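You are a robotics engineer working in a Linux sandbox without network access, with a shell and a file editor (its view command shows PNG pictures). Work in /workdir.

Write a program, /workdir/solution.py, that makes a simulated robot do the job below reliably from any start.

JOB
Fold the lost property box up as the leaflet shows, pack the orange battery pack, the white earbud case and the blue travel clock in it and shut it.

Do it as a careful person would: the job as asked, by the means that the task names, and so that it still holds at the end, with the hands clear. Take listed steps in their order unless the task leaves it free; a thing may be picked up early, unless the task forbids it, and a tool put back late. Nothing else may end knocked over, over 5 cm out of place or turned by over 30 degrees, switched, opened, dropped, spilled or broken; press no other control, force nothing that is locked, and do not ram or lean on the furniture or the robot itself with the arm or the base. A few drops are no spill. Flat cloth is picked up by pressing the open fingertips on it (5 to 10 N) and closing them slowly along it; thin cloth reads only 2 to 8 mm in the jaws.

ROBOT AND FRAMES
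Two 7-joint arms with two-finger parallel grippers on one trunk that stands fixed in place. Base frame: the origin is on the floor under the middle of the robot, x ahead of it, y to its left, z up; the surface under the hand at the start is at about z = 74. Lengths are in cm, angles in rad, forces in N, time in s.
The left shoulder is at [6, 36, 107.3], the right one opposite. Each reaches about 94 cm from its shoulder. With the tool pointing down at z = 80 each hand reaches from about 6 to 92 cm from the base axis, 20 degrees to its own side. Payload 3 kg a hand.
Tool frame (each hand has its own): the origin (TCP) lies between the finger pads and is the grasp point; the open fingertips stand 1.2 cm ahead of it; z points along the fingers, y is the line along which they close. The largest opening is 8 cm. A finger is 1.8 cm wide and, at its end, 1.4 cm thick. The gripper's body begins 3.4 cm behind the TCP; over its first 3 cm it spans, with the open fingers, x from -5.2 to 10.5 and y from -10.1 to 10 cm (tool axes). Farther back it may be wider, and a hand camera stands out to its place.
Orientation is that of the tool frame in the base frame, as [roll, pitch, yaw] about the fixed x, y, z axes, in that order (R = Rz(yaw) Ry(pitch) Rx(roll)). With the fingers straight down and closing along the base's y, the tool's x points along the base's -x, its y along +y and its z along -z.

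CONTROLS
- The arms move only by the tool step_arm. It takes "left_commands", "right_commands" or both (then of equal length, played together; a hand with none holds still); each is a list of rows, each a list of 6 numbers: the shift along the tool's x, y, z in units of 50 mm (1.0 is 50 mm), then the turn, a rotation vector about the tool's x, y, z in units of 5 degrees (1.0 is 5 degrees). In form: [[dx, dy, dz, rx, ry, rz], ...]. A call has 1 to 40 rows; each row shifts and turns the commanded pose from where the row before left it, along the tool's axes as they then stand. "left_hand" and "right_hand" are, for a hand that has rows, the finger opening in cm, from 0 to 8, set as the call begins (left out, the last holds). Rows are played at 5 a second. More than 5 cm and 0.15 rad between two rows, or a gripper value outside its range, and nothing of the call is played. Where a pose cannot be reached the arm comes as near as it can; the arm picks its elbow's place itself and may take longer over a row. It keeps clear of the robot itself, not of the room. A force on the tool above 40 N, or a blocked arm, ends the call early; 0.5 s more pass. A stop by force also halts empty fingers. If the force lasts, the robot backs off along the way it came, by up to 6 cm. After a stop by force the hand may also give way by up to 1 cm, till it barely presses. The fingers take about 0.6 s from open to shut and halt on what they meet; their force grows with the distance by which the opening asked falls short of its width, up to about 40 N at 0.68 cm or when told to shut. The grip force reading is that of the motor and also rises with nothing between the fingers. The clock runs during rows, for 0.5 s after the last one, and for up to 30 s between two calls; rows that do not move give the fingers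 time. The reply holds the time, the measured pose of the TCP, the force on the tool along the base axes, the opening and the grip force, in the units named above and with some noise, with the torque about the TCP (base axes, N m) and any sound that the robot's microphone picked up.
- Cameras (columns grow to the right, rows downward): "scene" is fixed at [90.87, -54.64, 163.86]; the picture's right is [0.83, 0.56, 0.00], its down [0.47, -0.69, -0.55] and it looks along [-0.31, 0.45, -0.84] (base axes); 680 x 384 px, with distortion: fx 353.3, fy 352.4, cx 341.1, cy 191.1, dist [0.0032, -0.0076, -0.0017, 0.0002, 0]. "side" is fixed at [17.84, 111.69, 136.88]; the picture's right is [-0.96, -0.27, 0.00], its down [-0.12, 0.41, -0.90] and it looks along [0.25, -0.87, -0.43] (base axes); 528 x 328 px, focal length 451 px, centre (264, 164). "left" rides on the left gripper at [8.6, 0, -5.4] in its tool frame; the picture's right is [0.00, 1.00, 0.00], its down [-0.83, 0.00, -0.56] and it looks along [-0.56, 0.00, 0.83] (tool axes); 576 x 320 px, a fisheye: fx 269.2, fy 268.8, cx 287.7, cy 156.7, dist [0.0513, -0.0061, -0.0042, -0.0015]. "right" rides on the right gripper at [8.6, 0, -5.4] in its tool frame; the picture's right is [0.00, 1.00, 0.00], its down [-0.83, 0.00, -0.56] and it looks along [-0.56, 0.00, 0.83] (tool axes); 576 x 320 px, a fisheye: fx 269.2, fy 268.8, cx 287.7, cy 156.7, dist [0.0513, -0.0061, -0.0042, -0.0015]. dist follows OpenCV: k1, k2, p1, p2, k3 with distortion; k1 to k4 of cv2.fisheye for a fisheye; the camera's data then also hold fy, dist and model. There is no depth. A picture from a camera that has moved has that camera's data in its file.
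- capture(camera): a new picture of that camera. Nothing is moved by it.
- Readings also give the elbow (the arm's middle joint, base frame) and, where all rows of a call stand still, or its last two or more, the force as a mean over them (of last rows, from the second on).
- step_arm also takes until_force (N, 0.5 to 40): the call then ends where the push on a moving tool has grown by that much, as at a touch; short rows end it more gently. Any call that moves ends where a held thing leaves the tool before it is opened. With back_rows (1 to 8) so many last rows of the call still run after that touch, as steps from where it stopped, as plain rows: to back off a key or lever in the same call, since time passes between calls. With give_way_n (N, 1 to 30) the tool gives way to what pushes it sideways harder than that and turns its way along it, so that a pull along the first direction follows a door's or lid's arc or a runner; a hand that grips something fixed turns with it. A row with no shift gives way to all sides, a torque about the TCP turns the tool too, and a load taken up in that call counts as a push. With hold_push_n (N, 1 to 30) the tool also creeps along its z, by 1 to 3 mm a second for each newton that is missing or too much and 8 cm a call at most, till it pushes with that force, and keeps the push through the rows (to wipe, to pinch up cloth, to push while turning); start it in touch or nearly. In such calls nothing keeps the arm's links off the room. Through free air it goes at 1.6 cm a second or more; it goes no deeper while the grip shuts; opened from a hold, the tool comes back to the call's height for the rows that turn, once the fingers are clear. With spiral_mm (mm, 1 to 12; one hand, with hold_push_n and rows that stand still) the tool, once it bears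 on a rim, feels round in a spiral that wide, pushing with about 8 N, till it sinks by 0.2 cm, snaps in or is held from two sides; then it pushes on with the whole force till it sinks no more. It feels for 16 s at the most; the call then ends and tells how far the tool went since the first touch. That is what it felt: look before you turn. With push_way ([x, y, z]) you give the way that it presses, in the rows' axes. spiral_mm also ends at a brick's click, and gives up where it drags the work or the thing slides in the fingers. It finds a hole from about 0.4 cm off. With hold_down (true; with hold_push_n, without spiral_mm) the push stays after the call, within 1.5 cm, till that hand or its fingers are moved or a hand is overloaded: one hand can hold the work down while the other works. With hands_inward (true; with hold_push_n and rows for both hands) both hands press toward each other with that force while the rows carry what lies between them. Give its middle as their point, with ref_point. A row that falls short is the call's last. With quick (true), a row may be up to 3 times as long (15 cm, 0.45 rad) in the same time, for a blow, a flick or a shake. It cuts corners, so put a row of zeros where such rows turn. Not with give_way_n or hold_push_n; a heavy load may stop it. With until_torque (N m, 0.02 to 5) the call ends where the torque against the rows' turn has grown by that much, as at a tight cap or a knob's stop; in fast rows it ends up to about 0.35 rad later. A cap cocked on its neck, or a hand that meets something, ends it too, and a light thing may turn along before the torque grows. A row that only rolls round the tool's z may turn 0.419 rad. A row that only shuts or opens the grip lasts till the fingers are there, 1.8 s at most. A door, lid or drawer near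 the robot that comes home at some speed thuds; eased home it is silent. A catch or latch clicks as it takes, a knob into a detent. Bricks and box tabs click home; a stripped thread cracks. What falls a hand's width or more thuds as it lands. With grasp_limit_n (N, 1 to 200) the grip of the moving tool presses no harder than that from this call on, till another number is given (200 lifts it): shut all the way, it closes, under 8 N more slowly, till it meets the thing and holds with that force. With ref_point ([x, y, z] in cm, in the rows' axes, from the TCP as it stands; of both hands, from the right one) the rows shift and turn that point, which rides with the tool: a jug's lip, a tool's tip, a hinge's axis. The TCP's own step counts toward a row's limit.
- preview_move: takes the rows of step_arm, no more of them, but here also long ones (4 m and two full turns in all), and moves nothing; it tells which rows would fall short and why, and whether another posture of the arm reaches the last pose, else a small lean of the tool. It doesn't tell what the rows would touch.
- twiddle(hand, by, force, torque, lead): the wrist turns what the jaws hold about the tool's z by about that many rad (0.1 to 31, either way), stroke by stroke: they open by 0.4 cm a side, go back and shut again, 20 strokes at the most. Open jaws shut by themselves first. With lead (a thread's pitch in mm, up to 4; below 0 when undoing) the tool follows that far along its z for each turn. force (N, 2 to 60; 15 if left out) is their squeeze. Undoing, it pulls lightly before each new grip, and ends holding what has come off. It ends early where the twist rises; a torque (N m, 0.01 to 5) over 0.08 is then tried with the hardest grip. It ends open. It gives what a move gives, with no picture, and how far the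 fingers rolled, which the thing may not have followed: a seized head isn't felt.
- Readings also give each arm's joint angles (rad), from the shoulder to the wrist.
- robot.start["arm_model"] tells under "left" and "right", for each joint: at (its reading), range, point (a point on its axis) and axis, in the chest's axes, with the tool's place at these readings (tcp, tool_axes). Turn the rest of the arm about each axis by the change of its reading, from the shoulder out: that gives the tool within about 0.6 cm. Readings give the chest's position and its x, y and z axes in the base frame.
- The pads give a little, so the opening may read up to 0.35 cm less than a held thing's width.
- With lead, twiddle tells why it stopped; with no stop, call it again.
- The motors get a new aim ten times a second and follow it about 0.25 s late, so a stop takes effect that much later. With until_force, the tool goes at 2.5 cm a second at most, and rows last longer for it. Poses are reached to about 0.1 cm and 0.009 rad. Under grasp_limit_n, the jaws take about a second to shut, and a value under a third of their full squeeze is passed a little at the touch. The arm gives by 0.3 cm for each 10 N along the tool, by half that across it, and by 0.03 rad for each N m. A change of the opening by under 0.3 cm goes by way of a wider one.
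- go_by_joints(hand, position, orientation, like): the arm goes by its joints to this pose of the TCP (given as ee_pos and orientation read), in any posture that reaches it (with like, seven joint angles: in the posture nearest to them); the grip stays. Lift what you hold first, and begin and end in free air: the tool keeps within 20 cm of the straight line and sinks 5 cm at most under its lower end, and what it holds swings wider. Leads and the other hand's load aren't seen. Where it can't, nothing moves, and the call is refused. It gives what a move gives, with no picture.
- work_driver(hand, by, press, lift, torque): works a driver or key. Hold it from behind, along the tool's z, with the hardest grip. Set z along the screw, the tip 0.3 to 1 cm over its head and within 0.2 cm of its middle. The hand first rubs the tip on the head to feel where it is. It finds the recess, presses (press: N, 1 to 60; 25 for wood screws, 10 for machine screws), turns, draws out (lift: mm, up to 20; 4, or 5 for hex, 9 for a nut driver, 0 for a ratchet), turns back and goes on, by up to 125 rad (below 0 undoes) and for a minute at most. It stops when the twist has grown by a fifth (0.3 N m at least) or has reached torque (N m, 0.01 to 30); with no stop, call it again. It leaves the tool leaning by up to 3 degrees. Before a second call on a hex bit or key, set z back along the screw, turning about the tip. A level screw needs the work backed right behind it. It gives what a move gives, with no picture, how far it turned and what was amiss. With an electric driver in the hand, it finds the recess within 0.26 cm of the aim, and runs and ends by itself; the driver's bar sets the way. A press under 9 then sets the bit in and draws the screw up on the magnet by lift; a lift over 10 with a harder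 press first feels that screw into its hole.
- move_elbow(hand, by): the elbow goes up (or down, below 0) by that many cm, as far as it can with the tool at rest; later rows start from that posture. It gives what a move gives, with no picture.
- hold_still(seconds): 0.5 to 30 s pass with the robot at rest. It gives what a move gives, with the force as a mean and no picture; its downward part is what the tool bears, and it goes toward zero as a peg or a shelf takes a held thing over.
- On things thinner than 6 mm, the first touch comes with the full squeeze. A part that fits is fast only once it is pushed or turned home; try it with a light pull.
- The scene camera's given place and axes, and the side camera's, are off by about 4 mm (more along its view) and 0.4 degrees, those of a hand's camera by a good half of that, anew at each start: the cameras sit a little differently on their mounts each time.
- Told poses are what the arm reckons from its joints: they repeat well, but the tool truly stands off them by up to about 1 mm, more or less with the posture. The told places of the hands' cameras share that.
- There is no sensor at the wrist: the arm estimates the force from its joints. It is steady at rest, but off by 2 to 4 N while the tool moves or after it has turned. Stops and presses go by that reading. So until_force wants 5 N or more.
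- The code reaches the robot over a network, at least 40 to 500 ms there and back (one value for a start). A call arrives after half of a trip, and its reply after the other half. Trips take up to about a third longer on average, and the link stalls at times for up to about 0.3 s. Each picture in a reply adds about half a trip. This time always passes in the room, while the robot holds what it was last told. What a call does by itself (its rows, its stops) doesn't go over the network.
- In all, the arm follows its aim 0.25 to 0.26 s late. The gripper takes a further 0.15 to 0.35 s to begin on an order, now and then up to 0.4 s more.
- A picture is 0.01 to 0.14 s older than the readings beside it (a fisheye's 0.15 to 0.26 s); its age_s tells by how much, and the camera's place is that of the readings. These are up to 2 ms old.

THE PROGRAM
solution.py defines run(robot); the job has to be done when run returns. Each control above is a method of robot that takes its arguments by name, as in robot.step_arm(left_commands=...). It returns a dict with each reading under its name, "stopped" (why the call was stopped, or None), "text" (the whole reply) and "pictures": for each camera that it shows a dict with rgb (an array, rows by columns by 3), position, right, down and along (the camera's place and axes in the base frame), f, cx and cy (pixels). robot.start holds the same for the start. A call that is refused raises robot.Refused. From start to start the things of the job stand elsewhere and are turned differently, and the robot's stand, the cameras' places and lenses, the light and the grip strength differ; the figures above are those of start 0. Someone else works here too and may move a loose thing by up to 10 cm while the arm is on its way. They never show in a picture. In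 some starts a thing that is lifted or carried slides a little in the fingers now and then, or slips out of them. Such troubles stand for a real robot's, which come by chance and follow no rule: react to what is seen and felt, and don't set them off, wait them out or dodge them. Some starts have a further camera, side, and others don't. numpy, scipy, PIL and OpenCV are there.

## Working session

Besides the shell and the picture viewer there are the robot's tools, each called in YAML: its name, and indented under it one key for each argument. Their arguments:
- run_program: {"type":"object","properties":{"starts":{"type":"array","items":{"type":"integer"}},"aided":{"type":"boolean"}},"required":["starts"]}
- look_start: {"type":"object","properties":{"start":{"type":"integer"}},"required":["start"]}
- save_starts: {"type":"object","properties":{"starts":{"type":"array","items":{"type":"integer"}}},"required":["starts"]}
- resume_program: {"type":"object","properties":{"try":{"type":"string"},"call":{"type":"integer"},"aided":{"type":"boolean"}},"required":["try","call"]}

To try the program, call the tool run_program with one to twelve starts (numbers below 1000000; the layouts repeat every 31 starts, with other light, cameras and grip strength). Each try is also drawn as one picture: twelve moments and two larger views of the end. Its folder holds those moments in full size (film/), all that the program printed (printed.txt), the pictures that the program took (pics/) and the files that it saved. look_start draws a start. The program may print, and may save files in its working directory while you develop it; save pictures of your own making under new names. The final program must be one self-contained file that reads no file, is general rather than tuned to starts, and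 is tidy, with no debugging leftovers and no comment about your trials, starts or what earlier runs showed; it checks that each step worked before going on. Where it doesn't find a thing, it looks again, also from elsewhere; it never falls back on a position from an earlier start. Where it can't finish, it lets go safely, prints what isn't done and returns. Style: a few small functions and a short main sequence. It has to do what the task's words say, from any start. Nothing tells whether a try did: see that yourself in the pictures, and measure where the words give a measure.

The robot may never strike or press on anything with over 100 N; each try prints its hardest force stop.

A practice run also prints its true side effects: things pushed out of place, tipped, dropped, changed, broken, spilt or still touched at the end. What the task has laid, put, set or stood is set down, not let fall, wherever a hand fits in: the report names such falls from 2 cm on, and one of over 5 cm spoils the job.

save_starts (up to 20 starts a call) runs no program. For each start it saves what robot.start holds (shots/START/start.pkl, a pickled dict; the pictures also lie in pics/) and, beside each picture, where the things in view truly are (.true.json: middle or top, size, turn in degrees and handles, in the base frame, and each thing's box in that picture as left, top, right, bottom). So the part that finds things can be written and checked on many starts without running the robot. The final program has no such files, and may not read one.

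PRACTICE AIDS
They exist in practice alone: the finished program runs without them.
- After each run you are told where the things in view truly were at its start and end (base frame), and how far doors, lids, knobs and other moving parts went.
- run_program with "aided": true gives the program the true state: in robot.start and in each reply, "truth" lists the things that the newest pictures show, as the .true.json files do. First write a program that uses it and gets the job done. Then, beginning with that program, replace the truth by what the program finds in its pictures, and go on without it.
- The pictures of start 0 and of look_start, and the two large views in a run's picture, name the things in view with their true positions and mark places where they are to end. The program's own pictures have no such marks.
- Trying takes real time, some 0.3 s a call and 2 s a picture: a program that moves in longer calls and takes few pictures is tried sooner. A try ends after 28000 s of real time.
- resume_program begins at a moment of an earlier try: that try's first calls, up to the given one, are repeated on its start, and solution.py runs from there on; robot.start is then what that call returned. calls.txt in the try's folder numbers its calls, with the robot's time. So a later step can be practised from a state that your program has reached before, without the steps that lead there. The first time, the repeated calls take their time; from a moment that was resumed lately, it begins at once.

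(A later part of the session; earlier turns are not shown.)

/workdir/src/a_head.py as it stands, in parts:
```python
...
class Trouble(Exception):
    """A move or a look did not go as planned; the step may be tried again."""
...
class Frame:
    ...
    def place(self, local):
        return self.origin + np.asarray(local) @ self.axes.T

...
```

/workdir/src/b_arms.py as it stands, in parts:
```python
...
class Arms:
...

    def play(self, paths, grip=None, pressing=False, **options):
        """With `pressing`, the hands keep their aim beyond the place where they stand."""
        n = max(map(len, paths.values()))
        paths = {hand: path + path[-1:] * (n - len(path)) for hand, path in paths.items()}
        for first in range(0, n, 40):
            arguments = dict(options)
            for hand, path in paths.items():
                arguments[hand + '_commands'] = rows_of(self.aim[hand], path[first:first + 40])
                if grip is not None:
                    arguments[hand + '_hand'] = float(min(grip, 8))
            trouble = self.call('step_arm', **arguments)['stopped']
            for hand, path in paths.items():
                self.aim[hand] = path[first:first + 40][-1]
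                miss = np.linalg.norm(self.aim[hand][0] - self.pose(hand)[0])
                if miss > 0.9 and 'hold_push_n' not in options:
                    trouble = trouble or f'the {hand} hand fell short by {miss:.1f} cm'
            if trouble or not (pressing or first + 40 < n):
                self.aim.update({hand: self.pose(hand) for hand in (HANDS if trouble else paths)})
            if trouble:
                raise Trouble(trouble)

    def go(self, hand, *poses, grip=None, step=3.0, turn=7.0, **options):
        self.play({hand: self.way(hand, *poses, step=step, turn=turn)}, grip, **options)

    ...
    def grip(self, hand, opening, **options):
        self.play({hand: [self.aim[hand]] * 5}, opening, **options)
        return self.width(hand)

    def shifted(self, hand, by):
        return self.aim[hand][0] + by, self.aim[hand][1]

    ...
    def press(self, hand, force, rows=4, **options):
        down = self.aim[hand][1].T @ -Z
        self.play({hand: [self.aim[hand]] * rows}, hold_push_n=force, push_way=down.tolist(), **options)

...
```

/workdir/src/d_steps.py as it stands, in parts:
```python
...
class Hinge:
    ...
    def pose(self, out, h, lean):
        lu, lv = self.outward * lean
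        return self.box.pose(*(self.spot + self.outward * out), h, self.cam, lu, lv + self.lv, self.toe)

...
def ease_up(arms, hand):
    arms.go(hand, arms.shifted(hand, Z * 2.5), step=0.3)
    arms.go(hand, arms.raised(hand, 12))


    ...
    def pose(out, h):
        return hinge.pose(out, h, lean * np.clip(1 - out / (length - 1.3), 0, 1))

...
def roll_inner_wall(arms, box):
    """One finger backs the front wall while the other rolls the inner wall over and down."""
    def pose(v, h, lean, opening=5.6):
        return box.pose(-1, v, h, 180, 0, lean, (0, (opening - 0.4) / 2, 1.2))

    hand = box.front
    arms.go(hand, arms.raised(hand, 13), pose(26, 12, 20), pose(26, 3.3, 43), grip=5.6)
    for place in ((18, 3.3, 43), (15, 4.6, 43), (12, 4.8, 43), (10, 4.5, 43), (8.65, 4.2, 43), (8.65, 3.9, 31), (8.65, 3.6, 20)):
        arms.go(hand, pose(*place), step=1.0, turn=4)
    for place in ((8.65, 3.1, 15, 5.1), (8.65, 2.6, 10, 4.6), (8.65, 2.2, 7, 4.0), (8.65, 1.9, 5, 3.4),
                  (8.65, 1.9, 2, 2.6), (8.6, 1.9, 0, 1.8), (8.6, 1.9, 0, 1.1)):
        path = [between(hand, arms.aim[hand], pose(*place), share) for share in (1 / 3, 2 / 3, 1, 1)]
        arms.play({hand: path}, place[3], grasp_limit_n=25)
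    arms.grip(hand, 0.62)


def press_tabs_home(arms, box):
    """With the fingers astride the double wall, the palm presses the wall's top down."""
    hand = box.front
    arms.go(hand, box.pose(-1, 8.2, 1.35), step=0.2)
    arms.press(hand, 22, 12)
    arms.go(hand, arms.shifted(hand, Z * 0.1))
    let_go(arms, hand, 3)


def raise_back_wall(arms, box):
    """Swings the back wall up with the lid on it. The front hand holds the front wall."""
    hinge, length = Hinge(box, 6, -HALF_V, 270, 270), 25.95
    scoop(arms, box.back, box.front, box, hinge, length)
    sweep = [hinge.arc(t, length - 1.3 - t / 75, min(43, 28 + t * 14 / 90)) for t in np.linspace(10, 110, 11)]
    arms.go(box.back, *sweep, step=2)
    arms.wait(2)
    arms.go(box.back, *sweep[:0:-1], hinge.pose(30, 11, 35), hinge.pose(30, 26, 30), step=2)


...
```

```bash
cd /workdir; cat dev/hook.py dev/mk.py dev/lg.py dev/sh.py dev/off.py dev/dryrun.py; cat tmp/t5.py
```

```text
# ======================= development hook =======================
import pickle, traceback, base64, time, atexit
np.set_printoptions(precision=2, suppress=True, linewidth=200)
SUBST = SUBST_FLAG
RESUME = RESUME_DATA
LOG, SHOTS, TRUTH, COUNT = [], [], {}, [RESUME[0] if RESUME else 0]
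_call, _take, _look, _angle, _locate, _packed = Arms.call, Job.take, Job.look, Job.angle, locate, is_packed
def where():
    skip = ('call', 'hcall', 'play', 'go', 'both', 'grip', 'press', '<lambda>', '<module>', 'where', 'achieve', 'run', 'hrun', 'htake', 'hlook', 'take', 'wait', '<listcomp>', 'hlocate', 'take_both')
    return '/'.join(f.name for f in traceback.extract_stack() if 'solution' in f.filename and f.name not in skip)
def hcall(self, name, **a):
    COUNT[0] += 1
    r = _call(self, name, **a)
    LOG.append((COUNT[0], where(), name, a, {k: v for k, v in r.items() if k not in ('pictures', 'text')}))
    TRUTH.update({x['name']: x for x in r.get('truth') or []})
    extra = [l for l in r['text'].split('\n') if l and not l.startswith(('time', 'left_', 'right_', 'chest', 'left joints allow', 'right joints allow')) and 'stops so far' not in l and 'as much as was asked' not in l]
    if extra and name != 'capture':
        print(f'  !![{COUNT[0]}] {where()}:', ' | '.join(extra)[:200])
    return r
Arms.call = hcall
def htake(self, hand):
    TRUTH_BEFORE = None
    v = _take(self, hand)
    SHOTS.append(dict(n=COUNT[0], tag=where(), hand=hand, picture=v.data, tool=self.arms.pose(hand), opening=self.arms.width(hand), offset=self.offsets[hand].copy(),
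                      truth=dict(TRUTH), angles=dict(self.angles), trusted=list(self.trusted), edge=self.edge, box=self.box and (self.box.origin, self.box.course)))
    return v
Job.take = htake
def true_box():
    b = TRUTH.get('lost property box')
    return b and Frame(b['centre'], b['yaw'] - 90)
def true_angles(box):
    near, far = ('right', 'left')[::box.mirror]
    out = {}
    for name in PANELS:
        t = TRUTH.get('lost property box ' + name.replace('near', near).replace('far', far).replace('flap', 'lid flap').replace('wing', 'lid wing'))
        if t: out[name] = t['now']
    return out
def short(n): return ''.join(w[0] for w in n.split()).upper() if ' ' in n else n
LASTA = {}
def hlook(self, middle=-5):
    _look(self, middle)
    t = true_box()
    if t:
        A = true_angles(t); ch = {n: a for n, a in A.items() if abs(a - LASTA.get(n, 0)) > 2}; LASTA.update(ch)
        d = (self.box.origin - t.origin) @ t.axes
        print(f'[{COUNT[0]}] {where()} box={t.origin[:2]},{wrap(t.course):.0f} err={d[:2]},{wrap(self.box.course - t.course):.1f}', *[f'{short(n)}={a:.0f}' for n, a in ch.items()])
        if SUBST and not self.box.near(t, 0.3, 1.5): self.box = t
        if SUBST: self.angles.update(A)
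    else:
        print(f'[{COUNT[0]}] {where()} box={self.box.origin[:2]},{wrap(self.box.course):.1f}')
Job.look = hlook
def hangle(self, name, *a):
    got = _angle(self, name, *a)
    t = true_box()
    if not t: print(f'   {name}: {got}'); return got
    true = true_angles(t).get(name, got)
    if abs(got - true) > 3: print(f'   {name}: seen {got} true {true}')
    if SUBST: self.angles[name] = got = true
    return got
Job.angle = hangle
def hlocate(job, name):
    hand = _locate(job, name); t = TRUTH.get(name); f = job.things[name]
    print(f'[{COUNT[0]}] {name[:5]} at {f.origin[:2]},{f.course:.0f}', *([f"err={f.origin[:2] - t['centre'][:2]},{wrap(f.course - t['yaw'], 0, 90):.0f}"] if t else []))
    return hand
locate = hlocate
def hpacked(job, name):
    got = _packed(job, name); t = TRUTH.get(name)
    if t:
        p = (vec(*t['centre']) - job.box.origin) @ job.box.axes; true = bool(np.all(abs(p[:2]) < 8) and p[2] < 4)
        print(f'   {name[:5]} packed: seen {got} true {true} {p}')
        if SUBST: return true
    return got
is_packed = hpacked
_run = run
def run(robot):
    global STEPS
    def wrapped(n, step):
        def hrun(job):
            if RESUME and n < RESUME[1]: return
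            if RESUME and n == RESUME[1]:
                job.__dict__.update(pickle.loads(base64.b64decode(RESUME[2])))
                job.box = Frame(*job.box); job.things = {k: Frame(*v) for k, v in job.things.items()}
            state = {k: v for k, v in job.__dict__.items() if k not in ('arms', 'views')}
            if job.box:
                state.update(box=(job.box.origin, job.box.course), things={k: (v.origin, v.course) for k, v in job.things.items()})
                pickle.dump((COUNT[0], n, state), open(f'state_{n}.pkl', 'wb'))
            if n >= STOP_AT: raise SystemExit
            step(job)
            if n == 0: print('edge', job.edge, 'box', job.box.origin[:2], round(job.box.course), {k[:5]: v.origin[:2] for k, v in job.things.items()})
        return hrun
    STEPS = [(what, wrapped(n, step)) for n, (what, step) in enumerate(STEPS)]
    if 'left_ee_pos' not in robot.start:
        robot.start = robot.hold_still(seconds=0.5); COUNT[0] += 1
    TRUTH.update({x['name']: x for x in robot.start.get('truth') or []})
    try:
        _run(robot)
    except SystemExit:
        pass
    finally:
        pickle.dump((LOG, SHOTS), open('log.pkl', 'wb'))
"""mk.py [subst=1] [stop=99] [resume=RUN:STEP] [final=1] -> solution.py"""
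import sys,glob,pickle,base64,py_compile,numpy as np
o=dict(a.split('=') for a in sys.argv[1:])
core=''.join(open(f'/workdir/src/{n}.py').read() for n in ('a_head','b_arms','c_see','d_steps','e_main'))
if 'final' not in o:
    res=None
    if 'resume' in o:
        r,st=o['resume'].split(':'); d=glob.glob(f'/workdir/runs/{r}*')[0]
        n,k,state=pickle.load(open(f'{d}/state_{st}.pkl','rb'))
        if int(st)>1: state['free']=None
        res=(n,k,base64.b64encode(pickle.dumps(state)).decode()); print('resume',d,'call',n)
    core+=open('/workdir/dev/hook.py').read().replace('SUBST_FLAG',o.get('subst','0')).replace('RESUME_DATA',repr(res)).replace('STOP_AT',o.get('stop','99'))
open('/workdir/solution.py','w').write(core); py_compile.compile('/workdir/solution.py',doraise=True)
"""lg.py RUN FROM TO: tool poses in the box frame, forces, true angles"""
exec(open('/workdir/dev/off.py').read())
d=sorted(glob.glob(f'runs/{sys.argv[1]}*'))[0]; L,S=load(d); a,b=int(sys.argv[2]),int(sys.argv[3]); T={}; last={}
def short(n): return ''.join(w[0] for w in n.split()).upper() if ' ' in n else n
for n,tag,name,args,r in L:
    T.update({x['name']:x for x in r.get('truth') or []})
    if not a<=n<=b or 'left_ee_pos' not in r or name=='capture': continue
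    s={'truth':T}
    if 'lost property box' in T: box=tbox(s); A=tangles(s)
    else: x=[q for q in S if q['n']<=n and q['box']][-1]; box=Frame(*x['box']); A={}
    ch={k:v for k,v in A.items() if abs(v-last.get(k,-99))>1}; last.update(ch)
    out=f"{n} {tag.split('/')[-1][:14]}"
    for h in HANDS:
        if h+'_commands' in args or name!='step_arm':
            R=Rotation.from_euler('xyz',r[h+'_orientation']).as_matrix(); p=(vec(*r[h+'_ee_pos'])+R[:,2]*1.2-box.origin)@box.axes
            out+=f" {h[0]}{p.round(2)} F{(vec(*r[h+'_wrist_force'])@box.axes).round().astype(int)} w={r[h+'_gripper_width']}"
    print(out,*[f'{short(k)}={v:.0f}' for k,v in ch.items()],f'B={box.origin[:2]},{wrap(box.course):.0f}' if ch else '', (r['stopped'] or '')[:40])
"""sh.py RUN n1,n2,.. [scale] [overlay]: crops of logged hand pictures around the box"""
exec(open('/workdir/dev/off.py').read())
d=sorted(glob.glob(f'runs/{sys.argv[1]}*'))[0]; L,S=load(d); ns=[int(x) for x in sys.argv[2].split(',')]; sc=float(sys.argv[3]) if len(sys.argv)>3 else 1.5
ims=[]
for n in ns:
    for s in [s for s in S if n-3<=s['n']<=n]:
        v=mkview(s); im=bright(s['picture']['rgb'].astype(float)); box=tbox(s) if 'lost property box' in s['truth'] else Frame(*s['box'])
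        P=v.project(box.place(np.array([(u,w,h) for u in (-14,14) for w in (-16,16) for h in (0,6)])))
        x0,y0=np.clip(P.min(0),0,None).astype(int); x1,y1=P.max(0).astype(int)
        if len(sys.argv)>4 and 'f' in sys.argv[4]: x0,y0,x1,y1=0,0,576,320
        im=cv2.resize(im[y0:y1,x0:x1],None,fx=sc,fy=sc,interpolation=cv2.INTER_CUBIC)
        if len(sys.argv)>4 and 'o' in sys.argv[4]:
            for pts,_,_ in folded(tangles(s) if 'lost property box' in s['truth'] else s['angles']).values():
                for p in (v.project(box.place(pts))-(x0,y0)+.5)*sc-.5: cv2.circle(im,tuple(p.round().astype(int).tolist()),1,(255,0,0),-1)
        cv2.putText(im,f"{s['n']} {s['hand']}",(3,14),0,.5,(0,255,255),1); ims.append(im)
grid_out(ims,2 if len(ims)<=4 or (len(sys.argv)>4 and 'f' in sys.argv[4]) else 4)
import sys,json,glob,pickle,time
exec(''.join(open(f'/workdir/src/{n}.py').read() for n in ('a_head','b_arms','c_see','d_steps','e_main')))
np.set_printoptions(precision=2,suppress=True,linewidth=200,legacy='1.25')
EDGES=[35,50,45,35,45,45,45,45,40,45,40,45,45,45,40,45,50,40,55,40,50,45,40,50,40,50,45,50,40,40,45]
def load(d): return pickle.load(open(d+'/log.pkl','rb'))
def startno(d): return int(d.split('start')[-1].split('_')[0])
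def mkview(s,cal=True): return View(s['picture'],s['offset'] if cal else (0,)*6,s['tool'],s['opening'])
def tbox(s):
    b=s['truth']['lost property box']; return Frame(b['centre'],b['yaw']-90)
def tangles(s):
    near,far=('right','left')[::tbox(s).mirror]; out={}
    for name in PANELS:
        t=s['truth'].get('lost property box '+name.replace('near',near).replace('far',far).replace('flap','lid flap').replace('wing','lid wing'))
        if t: out[name]=t['now']
    return out
def bright(rgb): return np.clip(rgb[...,::-1]*(230/np.percentile(rgb,98)),0,255).astype(np.uint8)
def grid_out(ims,cols,f='/workdir/tmp/a.png'):
    H=max(i.shape[0] for i in ims); W=max(i.shape[1] for i in ims)
    ims=[cv2.copyMakeBorder(i,0,H-i.shape[0],0,W-i.shape[1],0) for i in ims]
    while len(ims)%cols: ims.append(ims[0]*0)
    cv2.imwrite(f,np.vstack([np.hstack(ims[i:i+cols]) for i in range(0,len(ims),cols)]))
import sys; sys.path.insert(0,'/workdir/dev')
import dry, numpy as np
exec(''.join(open(f'/workdir/src/{n}.py').read() for n in ('a_head','b_arms','c_see','d_steps','e_main')))
def setup(edge,m,near=2.0):
    global job
    R=dry.Fake(edge,near=near); job=Job(R); job.edge=edge
    job.box=Frame((edge+12,5),90*m+10)
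    return job
Job.take=lambda s,h:None
def _look(s,middle=-5):
    box=s.box; s.take_both({box.front: camera_over(box, -6, middle + 17, 31), box.back: camera_over(box, -6, middle - 17, 31)})
Job.look=_look
def _ach(s,what,act,done,middle=-5,tries=3):
    s.arms.robot.tag=what; act(0)
    if 'blank' in what: s.box=work_place(s)
    s.look(middle)
Job.achieve=_ach
fit_box=lambda *a,**k:(None,0)
_g=Arms.grip
def _grip(s,h,o,**k):
    import traceback
    names=[f.name for f in traceback.extract_stack()]
    w=0.6 if 'pinch_front' in names or 'roll_inner_wall' in names else 0.15
    if 'pick' in names: w=sys._getframe(1).f_locals['width']
    return _g(s,h,max(o,w) if o==0 else o,**k)
Arms.grip=_grip
def look_at_thing(job,hand,name,point,height=27,_f=look_at_thing):
    global find_thing
    find_thing=lambda *a:(0,job.things[name].origin,job.things[name].course)
    return _f(job,hand,name,point,height)
if __name__=='__main__':
    edge,m=int(sys.argv[1]),int(sys.argv[2]); job=setup(edge,m)
    job.things={'orange battery pack':Frame((edge+30,-30),30),'white earbud case':Frame((edge+8,-48),120),'blue travel clock':Frame((edge+18,48),60)}
    only=sys.argv[3:] 
    for what,step in STEPS[2:]:
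        if only and step.__name__ not in only:
            job.box=work_place(job) if step in (bring_blank,fold_sides,fold_ears,fold_front) else Frame((edge+10,(20-.3*(edge-35))*m),90*m) if step!=pack else Frame((min(edge+14,66),17*m),90*m)
            job.look(); continue
        step(job)
    print('== edge',edge,m)
    for (t,k),v in job.arms.robot.report.items(): print(' ',t,v[1])
exec(open('/workdir/dev/off.py').read())
def short(n): return ''.join(w[0] for w in n.split()).upper() if ' ' in n else n
for d in sorted(glob.glob(f'runs/{sys.argv[1]}*')):
    L,S=load(d); S=[s for s in S if s['tag'].endswith('look') and 'bring' not in s['tag']]
    for a,b in zip(S[0::2],S[1::2]):
        V=[mkview(a),mkview(b)]; A=tangles(b); tb=tbox(b)
        box,sh=fit_box(V,Frame(*b['box']),b['angles'],b['trusted'])
        out=f"{b['n']} {b['tag'][:10]} sh={sh:.2f} {((box.origin-tb.origin)@tb.axes)[:2]} {wrap(box.course-tb.course):.1f}"
        for name in PANELS:
            if name in ('floor','wall top','inner wall') or abs(A.get(name,0))<2: continue
            others={k:(v if PANELS[k][0]!=name else b['angles'].get(k,0)) for k,v in A.items()}
            out+=f" {short(name)} {A[name]:.0f}/{crease_angle(V,box,others,name,np.arange(-40 if 'ear' in name else 0,121,2)):.0f}"
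        print(out)
```

```bash
cd /workdir; cat runs/035_start0/printed.txt | head -80; ls runs/035_start0 runs/034_start0; cat dev/dry.py
```

```text
  !![245] fold_front/act/roll_inner_wall: stopped in row 5 (left hand): the held thing left the tool; the commanded pose is now the measured one
roll the front wall over: stopped in row 5 (left hand): the held thing left the tool; the commanded pose is now the measured one
[258] fold_front box=[45.  -0.6],88 err=[ 0.27 -0.  ],-0.8 FW=90 WT=85 IW=95 NS=90 NBE=92 NFE=90 FS=90 FBE=92 FFE=90
   front wall: seen 96.0 true 89.5
[272] fold_back/slide_box box=[44.4 20. ],90 err=[-0.05  0.04],-0.0
  !![281] fold_back/act/raise_back_wall: the left forearm leant on something, up to 5 N
  !![282] fold_back/act/raise_back_wall: the left forearm leant on something, up to 6 N
  !![283] fold_back/act/raise_back_wall: the left forearm leant on something, up to 6 N
[301] fold_back box=[44.4 20. ],90 err=[-0.04  0.05],0.2 BW=35 lid=5 flap=69
   flap: seen 96.0 true 68.9
lift the far wing: the right hand fell short by 0.9 cm
[323] fold_wings box=[44.6 20. ],90 err=[-0.06 -0.02],0.4 BW=0 lid=2 FW=8
fold the near wing: the left hand fell short by 1.2 cm
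[346] fold_wings box=[44.5 19.9],91 err=[-0.    0.03],-0.1 NW=93
[363] fold_wings box=[44.6 19.8],90 err=[0.02 0.03],0.4 NW=90 FW=95
[376] pack/slide_box box=[45.8  2. ],90 err=[-0.08 -0.02],0.5
[381] white at [ 61.92 -49.93],36 err=[-0.08 -0.03],1
  !![386] pack/move_thing: stopped in row 13 (right hand): the held thing left the tool; the commanded pose is now the measured one
pack the white earbud case: stopped in row 13 (right hand): the held thing left the tool; the commanded pose is now the measured one
[398] pack box=[45.8  2. ],90 err=[-0.06 -0.04],0.5
   white packed: seen False true False [ 14.81 -47.     1.1 ]
[407] white at [ 60.95 -44.97],34 err=[-0.05 -0.07],1
pack the white earbud case: the white earbud case is not gripped across its width
[422] pack box=[45.8  2. ],90 err=[-0.05 -0.05],0.4
   white packed: seen False true False [ 17.37 -41.67   1.1 ]
[431] white at [ 63.37 -39.66],34 err=[-0.03 -0.06],1
[446] pack box=[45.8  2. ],90 err=[-0.04 -0.04],0.5
   white packed: seen True true True [4.55 1.8  1.3 ]
[451] blue  at [64.2 45. ],90 err=[0. 0.],0
[466] pack box=[45.8  2. ],90 err=[-0.07 -0.05],0.5
   blue  packed: seen True true True [-4.52  1.79  1.1 ]
[471] orang at [ 45.7 -48.2],180 err=[-0.1 -0.3],0
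[486] pack box=[45.8  2. ],90 err=[-0.1  -0.04],0.4
   orang packed: seen True true True [ 0.17 -3.56  1.2 ]
[499] shut/slide_box box=[48.9 17. ],90 err=[-0.01 -0.02],0.2
[526] shut box=[49.1 16.8],92 err=[ 0.13 -0.03],-0.2 BW=88 lid=89 flap=90
[537] shut box=[49.1 16.8],92 err=[ 0.11 -0.02],0.1 lid=92 flap=88 NBE=90 FBE=90
The box is folded, packed and shut.
runs/034_start0:
calls.txt
film
film.png
log.pkl
pics
printed.txt
solution.py
state_1.pkl
state_2.pkl
state_3.pkl
state_4.pkl
state_5.pkl

runs/035_start0:
calls.txt
film
film.png
log.pkl
pics
printed.txt
solution.py
state_5.pkl
state_6.pkl
state_7.pkl
state_8.pkl
state_9.pkl
"""Fake robot: replays rows through IK and reports reach, joint margins and arm-arm clearance."""
import numpy as np, pickle, math
from scipy.spatial.transform import Rotation as Rot
S0=pickle.load(open('/workdir/shots/0/start.pkl','rb'))
NULL=0.0; LINK=2.5
CH=np.array([0,0,107.29])
class Arm:
    def __init__(s,h):
        m=S0['arm_model'][h]; s.at=np.array(m['at']); s.lim=np.array(m['range']); s.pt=np.array(m['point'])+CH
        s.ax=np.array(m['axis']); s.ax/=np.linalg.norm(s.ax,axis=1)[:,None]
        s.tcp=np.array(m['tcp'])+CH; s.R0=Rot.from_matrix(np.array(m['tool_axes']).T).as_matrix(); s.q=s.at.copy()
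        s.pref=np.array([0,0.2,0,2.0,0,0.9,0])
    def fk(s,q):
        R=np.eye(3); t=np.zeros(3); P=[];A=[]
        Rs=Rot.from_rotvec(s.ax*(q-s.at)[:,None]).as_matrix()
        for i in range(7):
            P.append(R@s.pt[i]+t); A.append(R@s.ax[i])
            t=t+R@(s.pt[i]-Rs[i]@s.pt[i]); R=R@Rs[i]
        return R@s.tcp+t,R@s.R0,np.array(P),np.array(A)
    def ik(s,p,R,iters=25):
        q=s.q.copy()
        for it in range(iters):
            x,Q,P,A=s.fk(q)
            e=np.r_[(p-x)/30,Rot.from_matrix(R@Q.T).as_rotvec()]
            if it>2 and np.linalg.norm(e)<5e-4: break
            J=np.vstack([np.cross(A,x-P).T/30,A.T])
            Ji=J.T@np.linalg.inv(J@J.T+1e-3*np.eye(6))
            lo=np.maximum(0,0.4-(q-s.lim[:,0])); hi=np.maximum(0,0.4-(s.lim[:,1]-q))
            g=(NULL*np.array([0,0,-q[2],0,-q[4],0,0])+0.5*(lo-hi)) if it<3 else np.zeros(7)
            q=np.clip(q+np.clip(Ji@e+(np.eye(7)-Ji@J)@g,-.3,.3),s.lim[:,0],s.lim[:,1])
        s.q=q; x,Q,P,A=s.fk(q); s.P=P; s.A=A
        return np.linalg.norm(p-x), np.linalg.norm(Rot.from_matrix(R@Q.T).as_rotvec())
def boxes(w):
    return [((-3.2,-10.2,-12.6),(3.2,10.2,-4.6)),((-2.4,-10.2,-4.6),(2.4,10.2,-3.4)),((-5.6,-2.2,-9.5),(-2,2.2,-4.2)),((6.6,-1.5,-7.4),(10.6,1.5,-3.4)),((3,-.7,-11),(8,.7,-6.5)),
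            ((-1,w/2,-3.4),(1,w/2+2,1.2)),((-1,-w/2-2,-3.4),(1,-w/2,1.2))]
_c={}
def pts(w):
    w=round(w,1)
    if w not in _c:
        out=[]
        for lo,hi in boxes(w):
            g=[np.linspace(a,b,max(2,int((b-a)/1.3)+1)) for a,b in zip(lo,hi)]
            G=np.stack(np.meshgrid(*g),-1).reshape(-1,3); out.append(G[(np.isclose(G,lo)|np.isclose(G,hi)).any(1)])
        _c[w]=np.vstack(out)
    return _c[w]
def caps(a,p,R):
    z=R[:,2]; P,A=a.P,a.A; side=-A[5]*np.sign(a.ax[5][1]*a.pt[0][1]); f=A[4]*np.sign(A[4]@(P[4]-P[3])); w=P[4]
    return [(p-z*13,p-z*25,4.8),(p-z*21,w,4.8),(w-side*1,w+side*8.3,4.8),(w+side*8.5,w-f*17+side*5,3.6),(w-f*17,w-f*27,5.8),(w-f*27,P[3],6),(P[3]-A[3]*5,P[3]+A[3]*5,6),(P[3],P[2],6),(P[2],P[0],6.5)]
def links(arms,poses):
    t=np.linspace(0,1,9)[:,None]; S=[]
    for h in ('left','right'):
        c=caps(arms[h],*poses[h]); S.append((np.vstack([A*(1-t)+B*t for A,B,r in c]),np.repeat([r for A,B,r in c],9)))
    D=np.linalg.norm(S[0][0][:,None]-S[1][0][None],axis=2)-S[0][1][:,None]-S[1][1][None]
    i,j=np.unravel_index(D.argmin(),D.shape); return D.min(),(int(i//9),int(j//9))
def sdf(a,p,R,w,X):
    L=(X-p)@R; d=np.full(len(X),99.)
    for lo,hi in boxes(w):
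        e=np.maximum(np.array(lo)-L,L-np.array(hi)); d=np.minimum(d,np.linalg.norm(np.maximum(e,0),axis=1)+np.minimum(e.max(1),0))
    for A,B,r in caps(a,p,R):
        t=np.clip((X-A)@(B-A)/((B-A)@(B-A)),0,1); d=np.minimum(d,np.linalg.norm(X-A-t[:,None]*(B-A),axis=1)-r)
    return d
class Refused(Exception): pass
class Fake:
    Refused=Refused
    def __init__(s,edge=45,start=None,near=2.0,verbose=True):
        st=start or S0
        s.arm={h:Arm(h) for h in ('left','right')}; s.edge=edge; s.n=0; s.near=near; s.tag=''; s.report={}; s.worst={}
        s.p={h:(np.array(st[h+'_ee_pos']),Rot.from_euler('xyz',st[h+'_orientation']).as_matrix()) for h in s.arm}
        s.w={h:8.0 for h in s.arm}
        for h in s.arm: s.arm[h].ik(*s.p[h])
        s.start=s.reply()
    def reply(s,stopped=None):
        r={'stopped':stopped,'text':'','pictures':{},'truth':[]}
        for h,(p,R) in s.p.items():
            r.update({h+'_ee_pos':list(p),h+'_orientation':list(Rot.from_matrix(R).as_euler('xyz')),h+'_wrist_force':[0,0,0],h+'_wrist_torque':[0,0,0],h+'_gripper_width':s.w[h],h+'_grasp_force':0,h+'_joint angles':list(s.arm[h].q)})
        return r
    def clearance(s):
        d=99
        for h,o in (('left','right'),('right','left')):
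            p,R=s.p[h]
            d=min(d,sdf(s.arm[o],*s.p[o],s.w[o],pts(s.w[h])@R.T+p).min())
        return d
    def hold_still(s,**k): s.n+=1; return s.reply()
    def go_by_joints(s,hand,position,orientation,like):
        s.arm[hand].q=np.array(like); s.arm[hand].ik(*s.p[hand]); return s.reply()
    def capture(s,camera): s.n+=1; return {'pictures':{camera:None},'stopped':None,'text':''}
    def step_arm(s,**k):
        import traceback
        s.n+=1; rows={h:k[h+'_commands'] for h in s.arm if h+'_commands' in k}
        for h in rows:
            if h+'_hand' in k: s.w[h]=k[h+'_hand']
        n=len(next(iter(rows.values()))); assert n<=40
        worst={'links':99,'clear':99,'reach':0,'lim':9,'low':99}; info={}; stopped=None
        for i in range(n):
            for h in rows:
                r=np.array(rows[h][i]); p,R=s.p[h]
                if np.linalg.norm(r[:3])>1.0001 or np.linalg.norm(r[3:])*math.radians(5)>0.15: raise Refused(f'row {i} too long {r.round(2)}')
                p,R=p+R@r[:3]*5,R@Rot.from_rotvec(r[3:]*math.radians(5)).as_matrix()
                X=pts(s.w[h])@R.T+p; on=X[:,0]>s.edge
                low=X[on,2].min()-74 if on.any() else 99
                if 'hold_push_n' in k and low<2: p=p-np.array([0,0,low-0.2])
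                if 'until_force' in k and low<0: p=p-np.array([0,0,low]); stopped='touch'; low=0
                s.p[h]=(p,R); e,a=s.arm[h].ik(p,R); q=s.arm[h].q
                m=np.minimum(q-s.arm[h].lim[:,0],s.arm[h].lim[:,1]-q); m[3]=min(m[3],q[3]-0.5)
                if e+10*a>worst['reach']: worst['reach']=e+10*a; info['reach']=(h,i)
                if m.min()<worst['lim']: worst['lim']=m.min(); info['lim']=(h,i,f'q{m.argmin()+1}={q[m.argmin()]:.2f}')
                if low<worst['low']: worst['low']=low; info['low']=(h,i)
            c,pair=links(s.arm,s.p)
            if c<worst['links']: worst['links']=c; info['links']=(i,pair)
            c=s.clearance()
            if c<worst['clear']: worst['clear']=c; info['clear']=i
            if stopped: break
        fr=[f for f in traceback.extract_stack()[:-1] if f.name not in ('call','play','go','both','grip','_grip','press','<lambda>','_ach','<module>','act','let_go','ease_up','pinch','reach_under','take_both')]
        for k,bad in (('links',worst['links']<LINK),('clear',worst['clear']<s.near),('reach',worst['reach']>0.15),('lim',worst['lim']<0.08),('low',worst['low']<-0.6)):
            key=(s.tag,k); v=worst[k]*(-1 if k=='reach' else 1)
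            if bad and (key not in s.report or v<s.report[key][0]): s.report[key]=(v,f'{k}={worst[k]:.2f} {info[k]}/{n} @'+'/'.join(f'{f.name}:{f.lineno}' for f in fr[-2:]))
        s.worst={k:min(s.worst.get(k,99),worst[k]*(-1 if k=='reach' else 1)) for k in worst}
        return s.reply(stopped)
```

```bash
cd /workdir; python3 - <<'E'
import re
p='src/b_arms.py'; s=open(p).read()
s=s.replace('''    def play(self, paths, grip=None, pressing=False, **options):
        """With `pressing`, the hands keep their aim beyond the place where they stand."""
''','''    def play(self, paths, grip=None, pressing=False, loose=False, **options):
        """With `pressing`, the hands keep their aim beyond the place where they stand.

        With `loose`, they may end a little off their aim, and card may slip from between the fingers.
        """
''')
s=s.replace('''                if miss > 0.9 and 'hold_push_n' not in options:''','''                if miss > (2.5 if loose else 0.9) and 'hold_push_n' not in options:''')
s=s.replace('''            if trouble:
                raise Trouble(trouble)''','''            if trouble and not (loose and 'left the tool' in trouble):
                raise Trouble(trouble)''')
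open(p,'w').write(s)
p='src/d_steps.py'; s=open(p).read()
s=s.replace("arms.go(hand, arms.shifted(hand, Z * 2.5), step=0.3)","arms.go(hand, arms.shifted(hand, Z * 2.5), step=0.3, loose=True)")
s=s.replace("arms.play({hand: path}, place[3], grasp_limit_n=25)\n    arms.grip(hand, 0.62)","arms.play({hand: path}, place[3], loose=True, grasp_limit_n=25)\n    arms.grip(hand, 0.62, loose=True)")
s=s.replace("arms.go(hand, box.pose(-1, 8.2, 1.35), step=0.2)\n    arms.press(hand, 22, 12)\n    arms.go(hand, arms.shifted(hand, Z * 0.1))","arms.go(hand, box.pose(-1, 8.2, 1.35), step=0.2, loose=True)\n    arms.press(hand, 22, 12, loose=True)\n    arms.go(hand, arms.shifted(hand, Z * 0.8), step=0.2, loose=True)")
s=s.replace("np.linspace(10, 110, 11)","np.linspace(10, 105, 11)")
open(p,'w').write(s)
E
python3 dev/mk.py subst=1; python3 dev/lg.py 035 228 258; python3 dev/lg.py 035 274 300
```

```text
228 raise_front_wa l[7.1  9.05 9.09] F[1 1 0] w=0.0 r[ 9.68 -5.74  3.26] F[3 1 3] w=0.15 FW=88 WT=5 IW=5 BW=-0 lid=0 flap=0 NS=85 NW=0 NBE=92 NFE=89 FS=90 FW=1 FBE=92 FFE=90 B=[44.9 -0.7],88 
229 raise_front_wa l[ 7.19 18.34  8.85] F[0 0 0] w=0.0 FW=47 WT=1 IW=1 NFE=82 FFE=88 B=[44.9 -0.7],88 
230 roll_inner_wal l[-0.87 24.14  4.97] F[-1  2 -1] w=5.64  
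231 roll_inner_wal l[-0.93 16.15  5.06] F[-2  2 -2] w=5.64 FW=60 NFE=84 B=[44.9 -0.7],88 
232 roll_inner_wal l[-0.79 13.18  6.41] F[-3  4 -2] w=5.64 FW=79 NS=83 NFE=88 FFE=89 B=[44.9 -0.7],88 
233 roll_inner_wal l[-0.89 10.29  6.64] F[-3  4 -3] w=5.61 FW=90 WT=10 IW=8 NFE=91 B=[44.9 -0.8],88 
234 roll_inner_wal l[-0.75  8.41  6.21] F[-2  5 -2] w=5.61 WT=28 IW=13 NFE=93 FFE=90 B=[44.9 -0.9],89 
235 roll_inner_wal l[-0.71  6.99  6.06] F[-2  4 -1] w=5.61 WT=42 NFE=94 FFE=92 B=[44.8 -0.9],89 
236 roll_inner_wal l[-0.86  6.48  5.2 ] F[-2  3  0] w=5.64 WT=59 IW=16 NS=85 NFE=95 FFE=90 B=[44.9 -0.7],88 
237 roll_inner_wal l[-0.93  6.26  4.55] F[-2  3  0] w=5.64 WT=76 IW=14 NS=88 B=[44.9 -0.7],88 
238 roll_inner_wal l[-0.92  6.34  3.71] F[-2  2  1] w=5.13 FW=89 WT=91 NS=89 NFE=91 B=[44.9 -0.6],88 
239 roll_inner_wal l[-0.96  6.58  2.95] F[-2  1  1] w=4.65 WT=99 IW=20 B=[45.  -0.6],88 
240 roll_inner_wal l[-1.    6.73  2.51] F[-2  0  2] w=4.05 IW=30 B=[45.  -0.6],88 
241 roll_inner_wal l[-1.13  7.06  1.92] F[-2 -2  2] w=3.36 IW=43 NFE=90 B=[45.  -0.5],87 
242 roll_inner_wal l[-1.16  7.38  1.95] F[-2 -2  0] w=2.52 IW=52 B=[45.  -0.5],87 
243 roll_inner_wal l[-1.09  7.72  1.87] F[-2 -2  0] w=2.16 WT=88 IW=72 B=[45.  -0.5],87 
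244 roll_inner_wal l[-1.12  7.91  1.91] F[-2 -3 -1] w=1.2 WT=82 IW=89 B=[45.  -0.4],87 
245 roll_inner_wal l[-0.93  8.38  1.87] F[-2  0 -1] w=1.14 IW=97 B=[44.9 -0.7],88 stopped in row 5 (left hand): the held t
246 back_off l[-0.91  8.23  1.87] F[-2  1 -1] w=2.49 WT=84 IW=95 B=[44.9 -0.6],88 
247 back_off l[-1.    8.4   6.91] F[-2  0 -3] w=2.49  
248 back_off l[-1.05  8.38 13.73] F[-2 -1 -1] w=2.49  
249 back_off r[ 9.59 -5.8   3.23] F[3 1 5] w=2.46  
250 back_off r[ 9.62 -7.67  7.92] F[2 0 6] w=2.46  
251 back_off r[ 9.67 -7.67 13.84] F[3 2 5] w=2.46  
252 look l[-1.05  8.27 13.82] F[-3  0 -1] w=2.49 r[ 9.66 -7.67 13.93] F[4 3 3] w=2.46  
253 look l[ 0.62 11.91 22.34] F[-2 -1  0] w=7.98 r[  0.36 -22.01  22.36] F[2 0 2] w=8.01  
254 look l[ 0.62 11.92 22.35] F[-2 -1  0] w=7.98 r[  0.36 -22.    22.36] F[2 1 2] w=8.01  
256 look l[ 0.62 11.92 22.35] F[-2 -1  0] w=7.98 r[  0.36 -22.    22.36] F[2 0 2] w=8.01  
258 untwist l[ 0.63 11.92 22.35] F[-2 -2  0] w=7.98 r[  0.38 -21.94  22.34] F[2 0 1] w=8.01  
274 pinch l[-0.04  8.26  3.  ] F[-2  1  0] w=3.99 FW=90 WT=85 IW=94 BW=-0 lid=0 flap=0 NS=90 NW=0 NBE=92 NFE=90 FS=90 FW=1 FBE=92 FFE=90 B=[44.4 20. ],90 
275 pinch l[-0.05  8.26  3.01] F[-2  0  0] w=0.63  
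276 scoop r[  6.01 -38.1    2.2 ] F[2 0 5] w=0.0  
277 scoop l[-0.82  8.27  5.8 ] F[-2  0 -2] w=0.63  
278 scoop r[  6.57 -34.27   2.23] F[ 4 -3  7] w=0.0  
279 scoop l[-0.02  8.2   3.01] F[-2  0  0] w=0.63 WT=86 lid=5 B=[44.4 20.1],90 
280 raise_back_wal r[  5.85 -10.69  22.88] F[1 1 4] w=0.0 BW=71 lid=20 flap=2 B=[44.4 20.1],90 
281 raise_back_wal r[ 5.84 -1.76 21.34] F[ 8 -4  6] w=0.0 BW=90 lid=25 flap=-15 B=[44.6 20.1],92 
282 raise_back_wal l[0.   8.23 3.07] F[1 1 0] w=0.63 r[ 5.77 -1.63 21.33] F[ 4 -2  7] w=0.0  
283 raise_back_wal r[  5.66 -29.86  11.69] F[3 1 7] w=0.0 lid=9 flap=-2 B=[44.4 20. ],90 
284 raise_back_wal r[  5.68 -38.92  25.42] F[2 1 5] w=0.0 BW=35 B=[44.4 20. ],90 
285 fold_flap r[  0.   -30.24  19.72] F[3 1 2] w=8.01  
286 fold_flap r[ -0.05 -26.44  16.29] F[3 1 4] w=8.01  
287 fold_flap r[ -0.06 -26.36  16.29] F[3 1 2] w=0.12  
288 fold_flap r[ -0.07 -28.37   3.18] F[2 0 2] w=0.12 lid=2 flap=119 B=[44.4 20. ],90 
289 fold_flap l[-0.01  8.26  3.03] F[-2  0  0] w=0.63 r[ -0.08 -28.37   3.17] F[2 0 2] w=0.12  
290 fold_flap r[ -0.11 -30.42   3.59] F[1 1 2] w=0.12 flap=75 B=[44.4 20.1],90 
291 fold_flap r[ -0.08 -30.34   3.57] F[2 0 3] w=4.98 lid=5 flap=69 B=[44.4 20. ],90 
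292 fold_flap r[ -0.12 -30.29  12.79] F[1 2 1] w=4.98  
293 let_go l[-0.01  8.28  3.  ] F[-2  0  0] w=4.02  
294 let_go l[-0.06  8.27 10.82] F[-2  0 -1] w=4.02  
295 look l[-0.08  8.23 13.81] F[-2  0 -1] w=4.02 r[ -0.08 -30.32  13.85] F[2 1 4] w=4.98  
296 look l[ 0.63  5.01 22.34] F[-2  0 -1] w=8.01 r[  0.54 -28.96  22.37] F[ 1 -1  2] w=7.98  
297 look l[ 0.64  5.01 22.34] F[-2  0 -1] w=8.01 r[  0.54 -28.95  22.37] F[ 2 -1  1] w=7.98  
299 look l[ 0.64  5.01 22.34] F[-2  0 -1] w=8.01 r[  0.54 -28.95  22.37] F[1 0 1] w=7.98  
```

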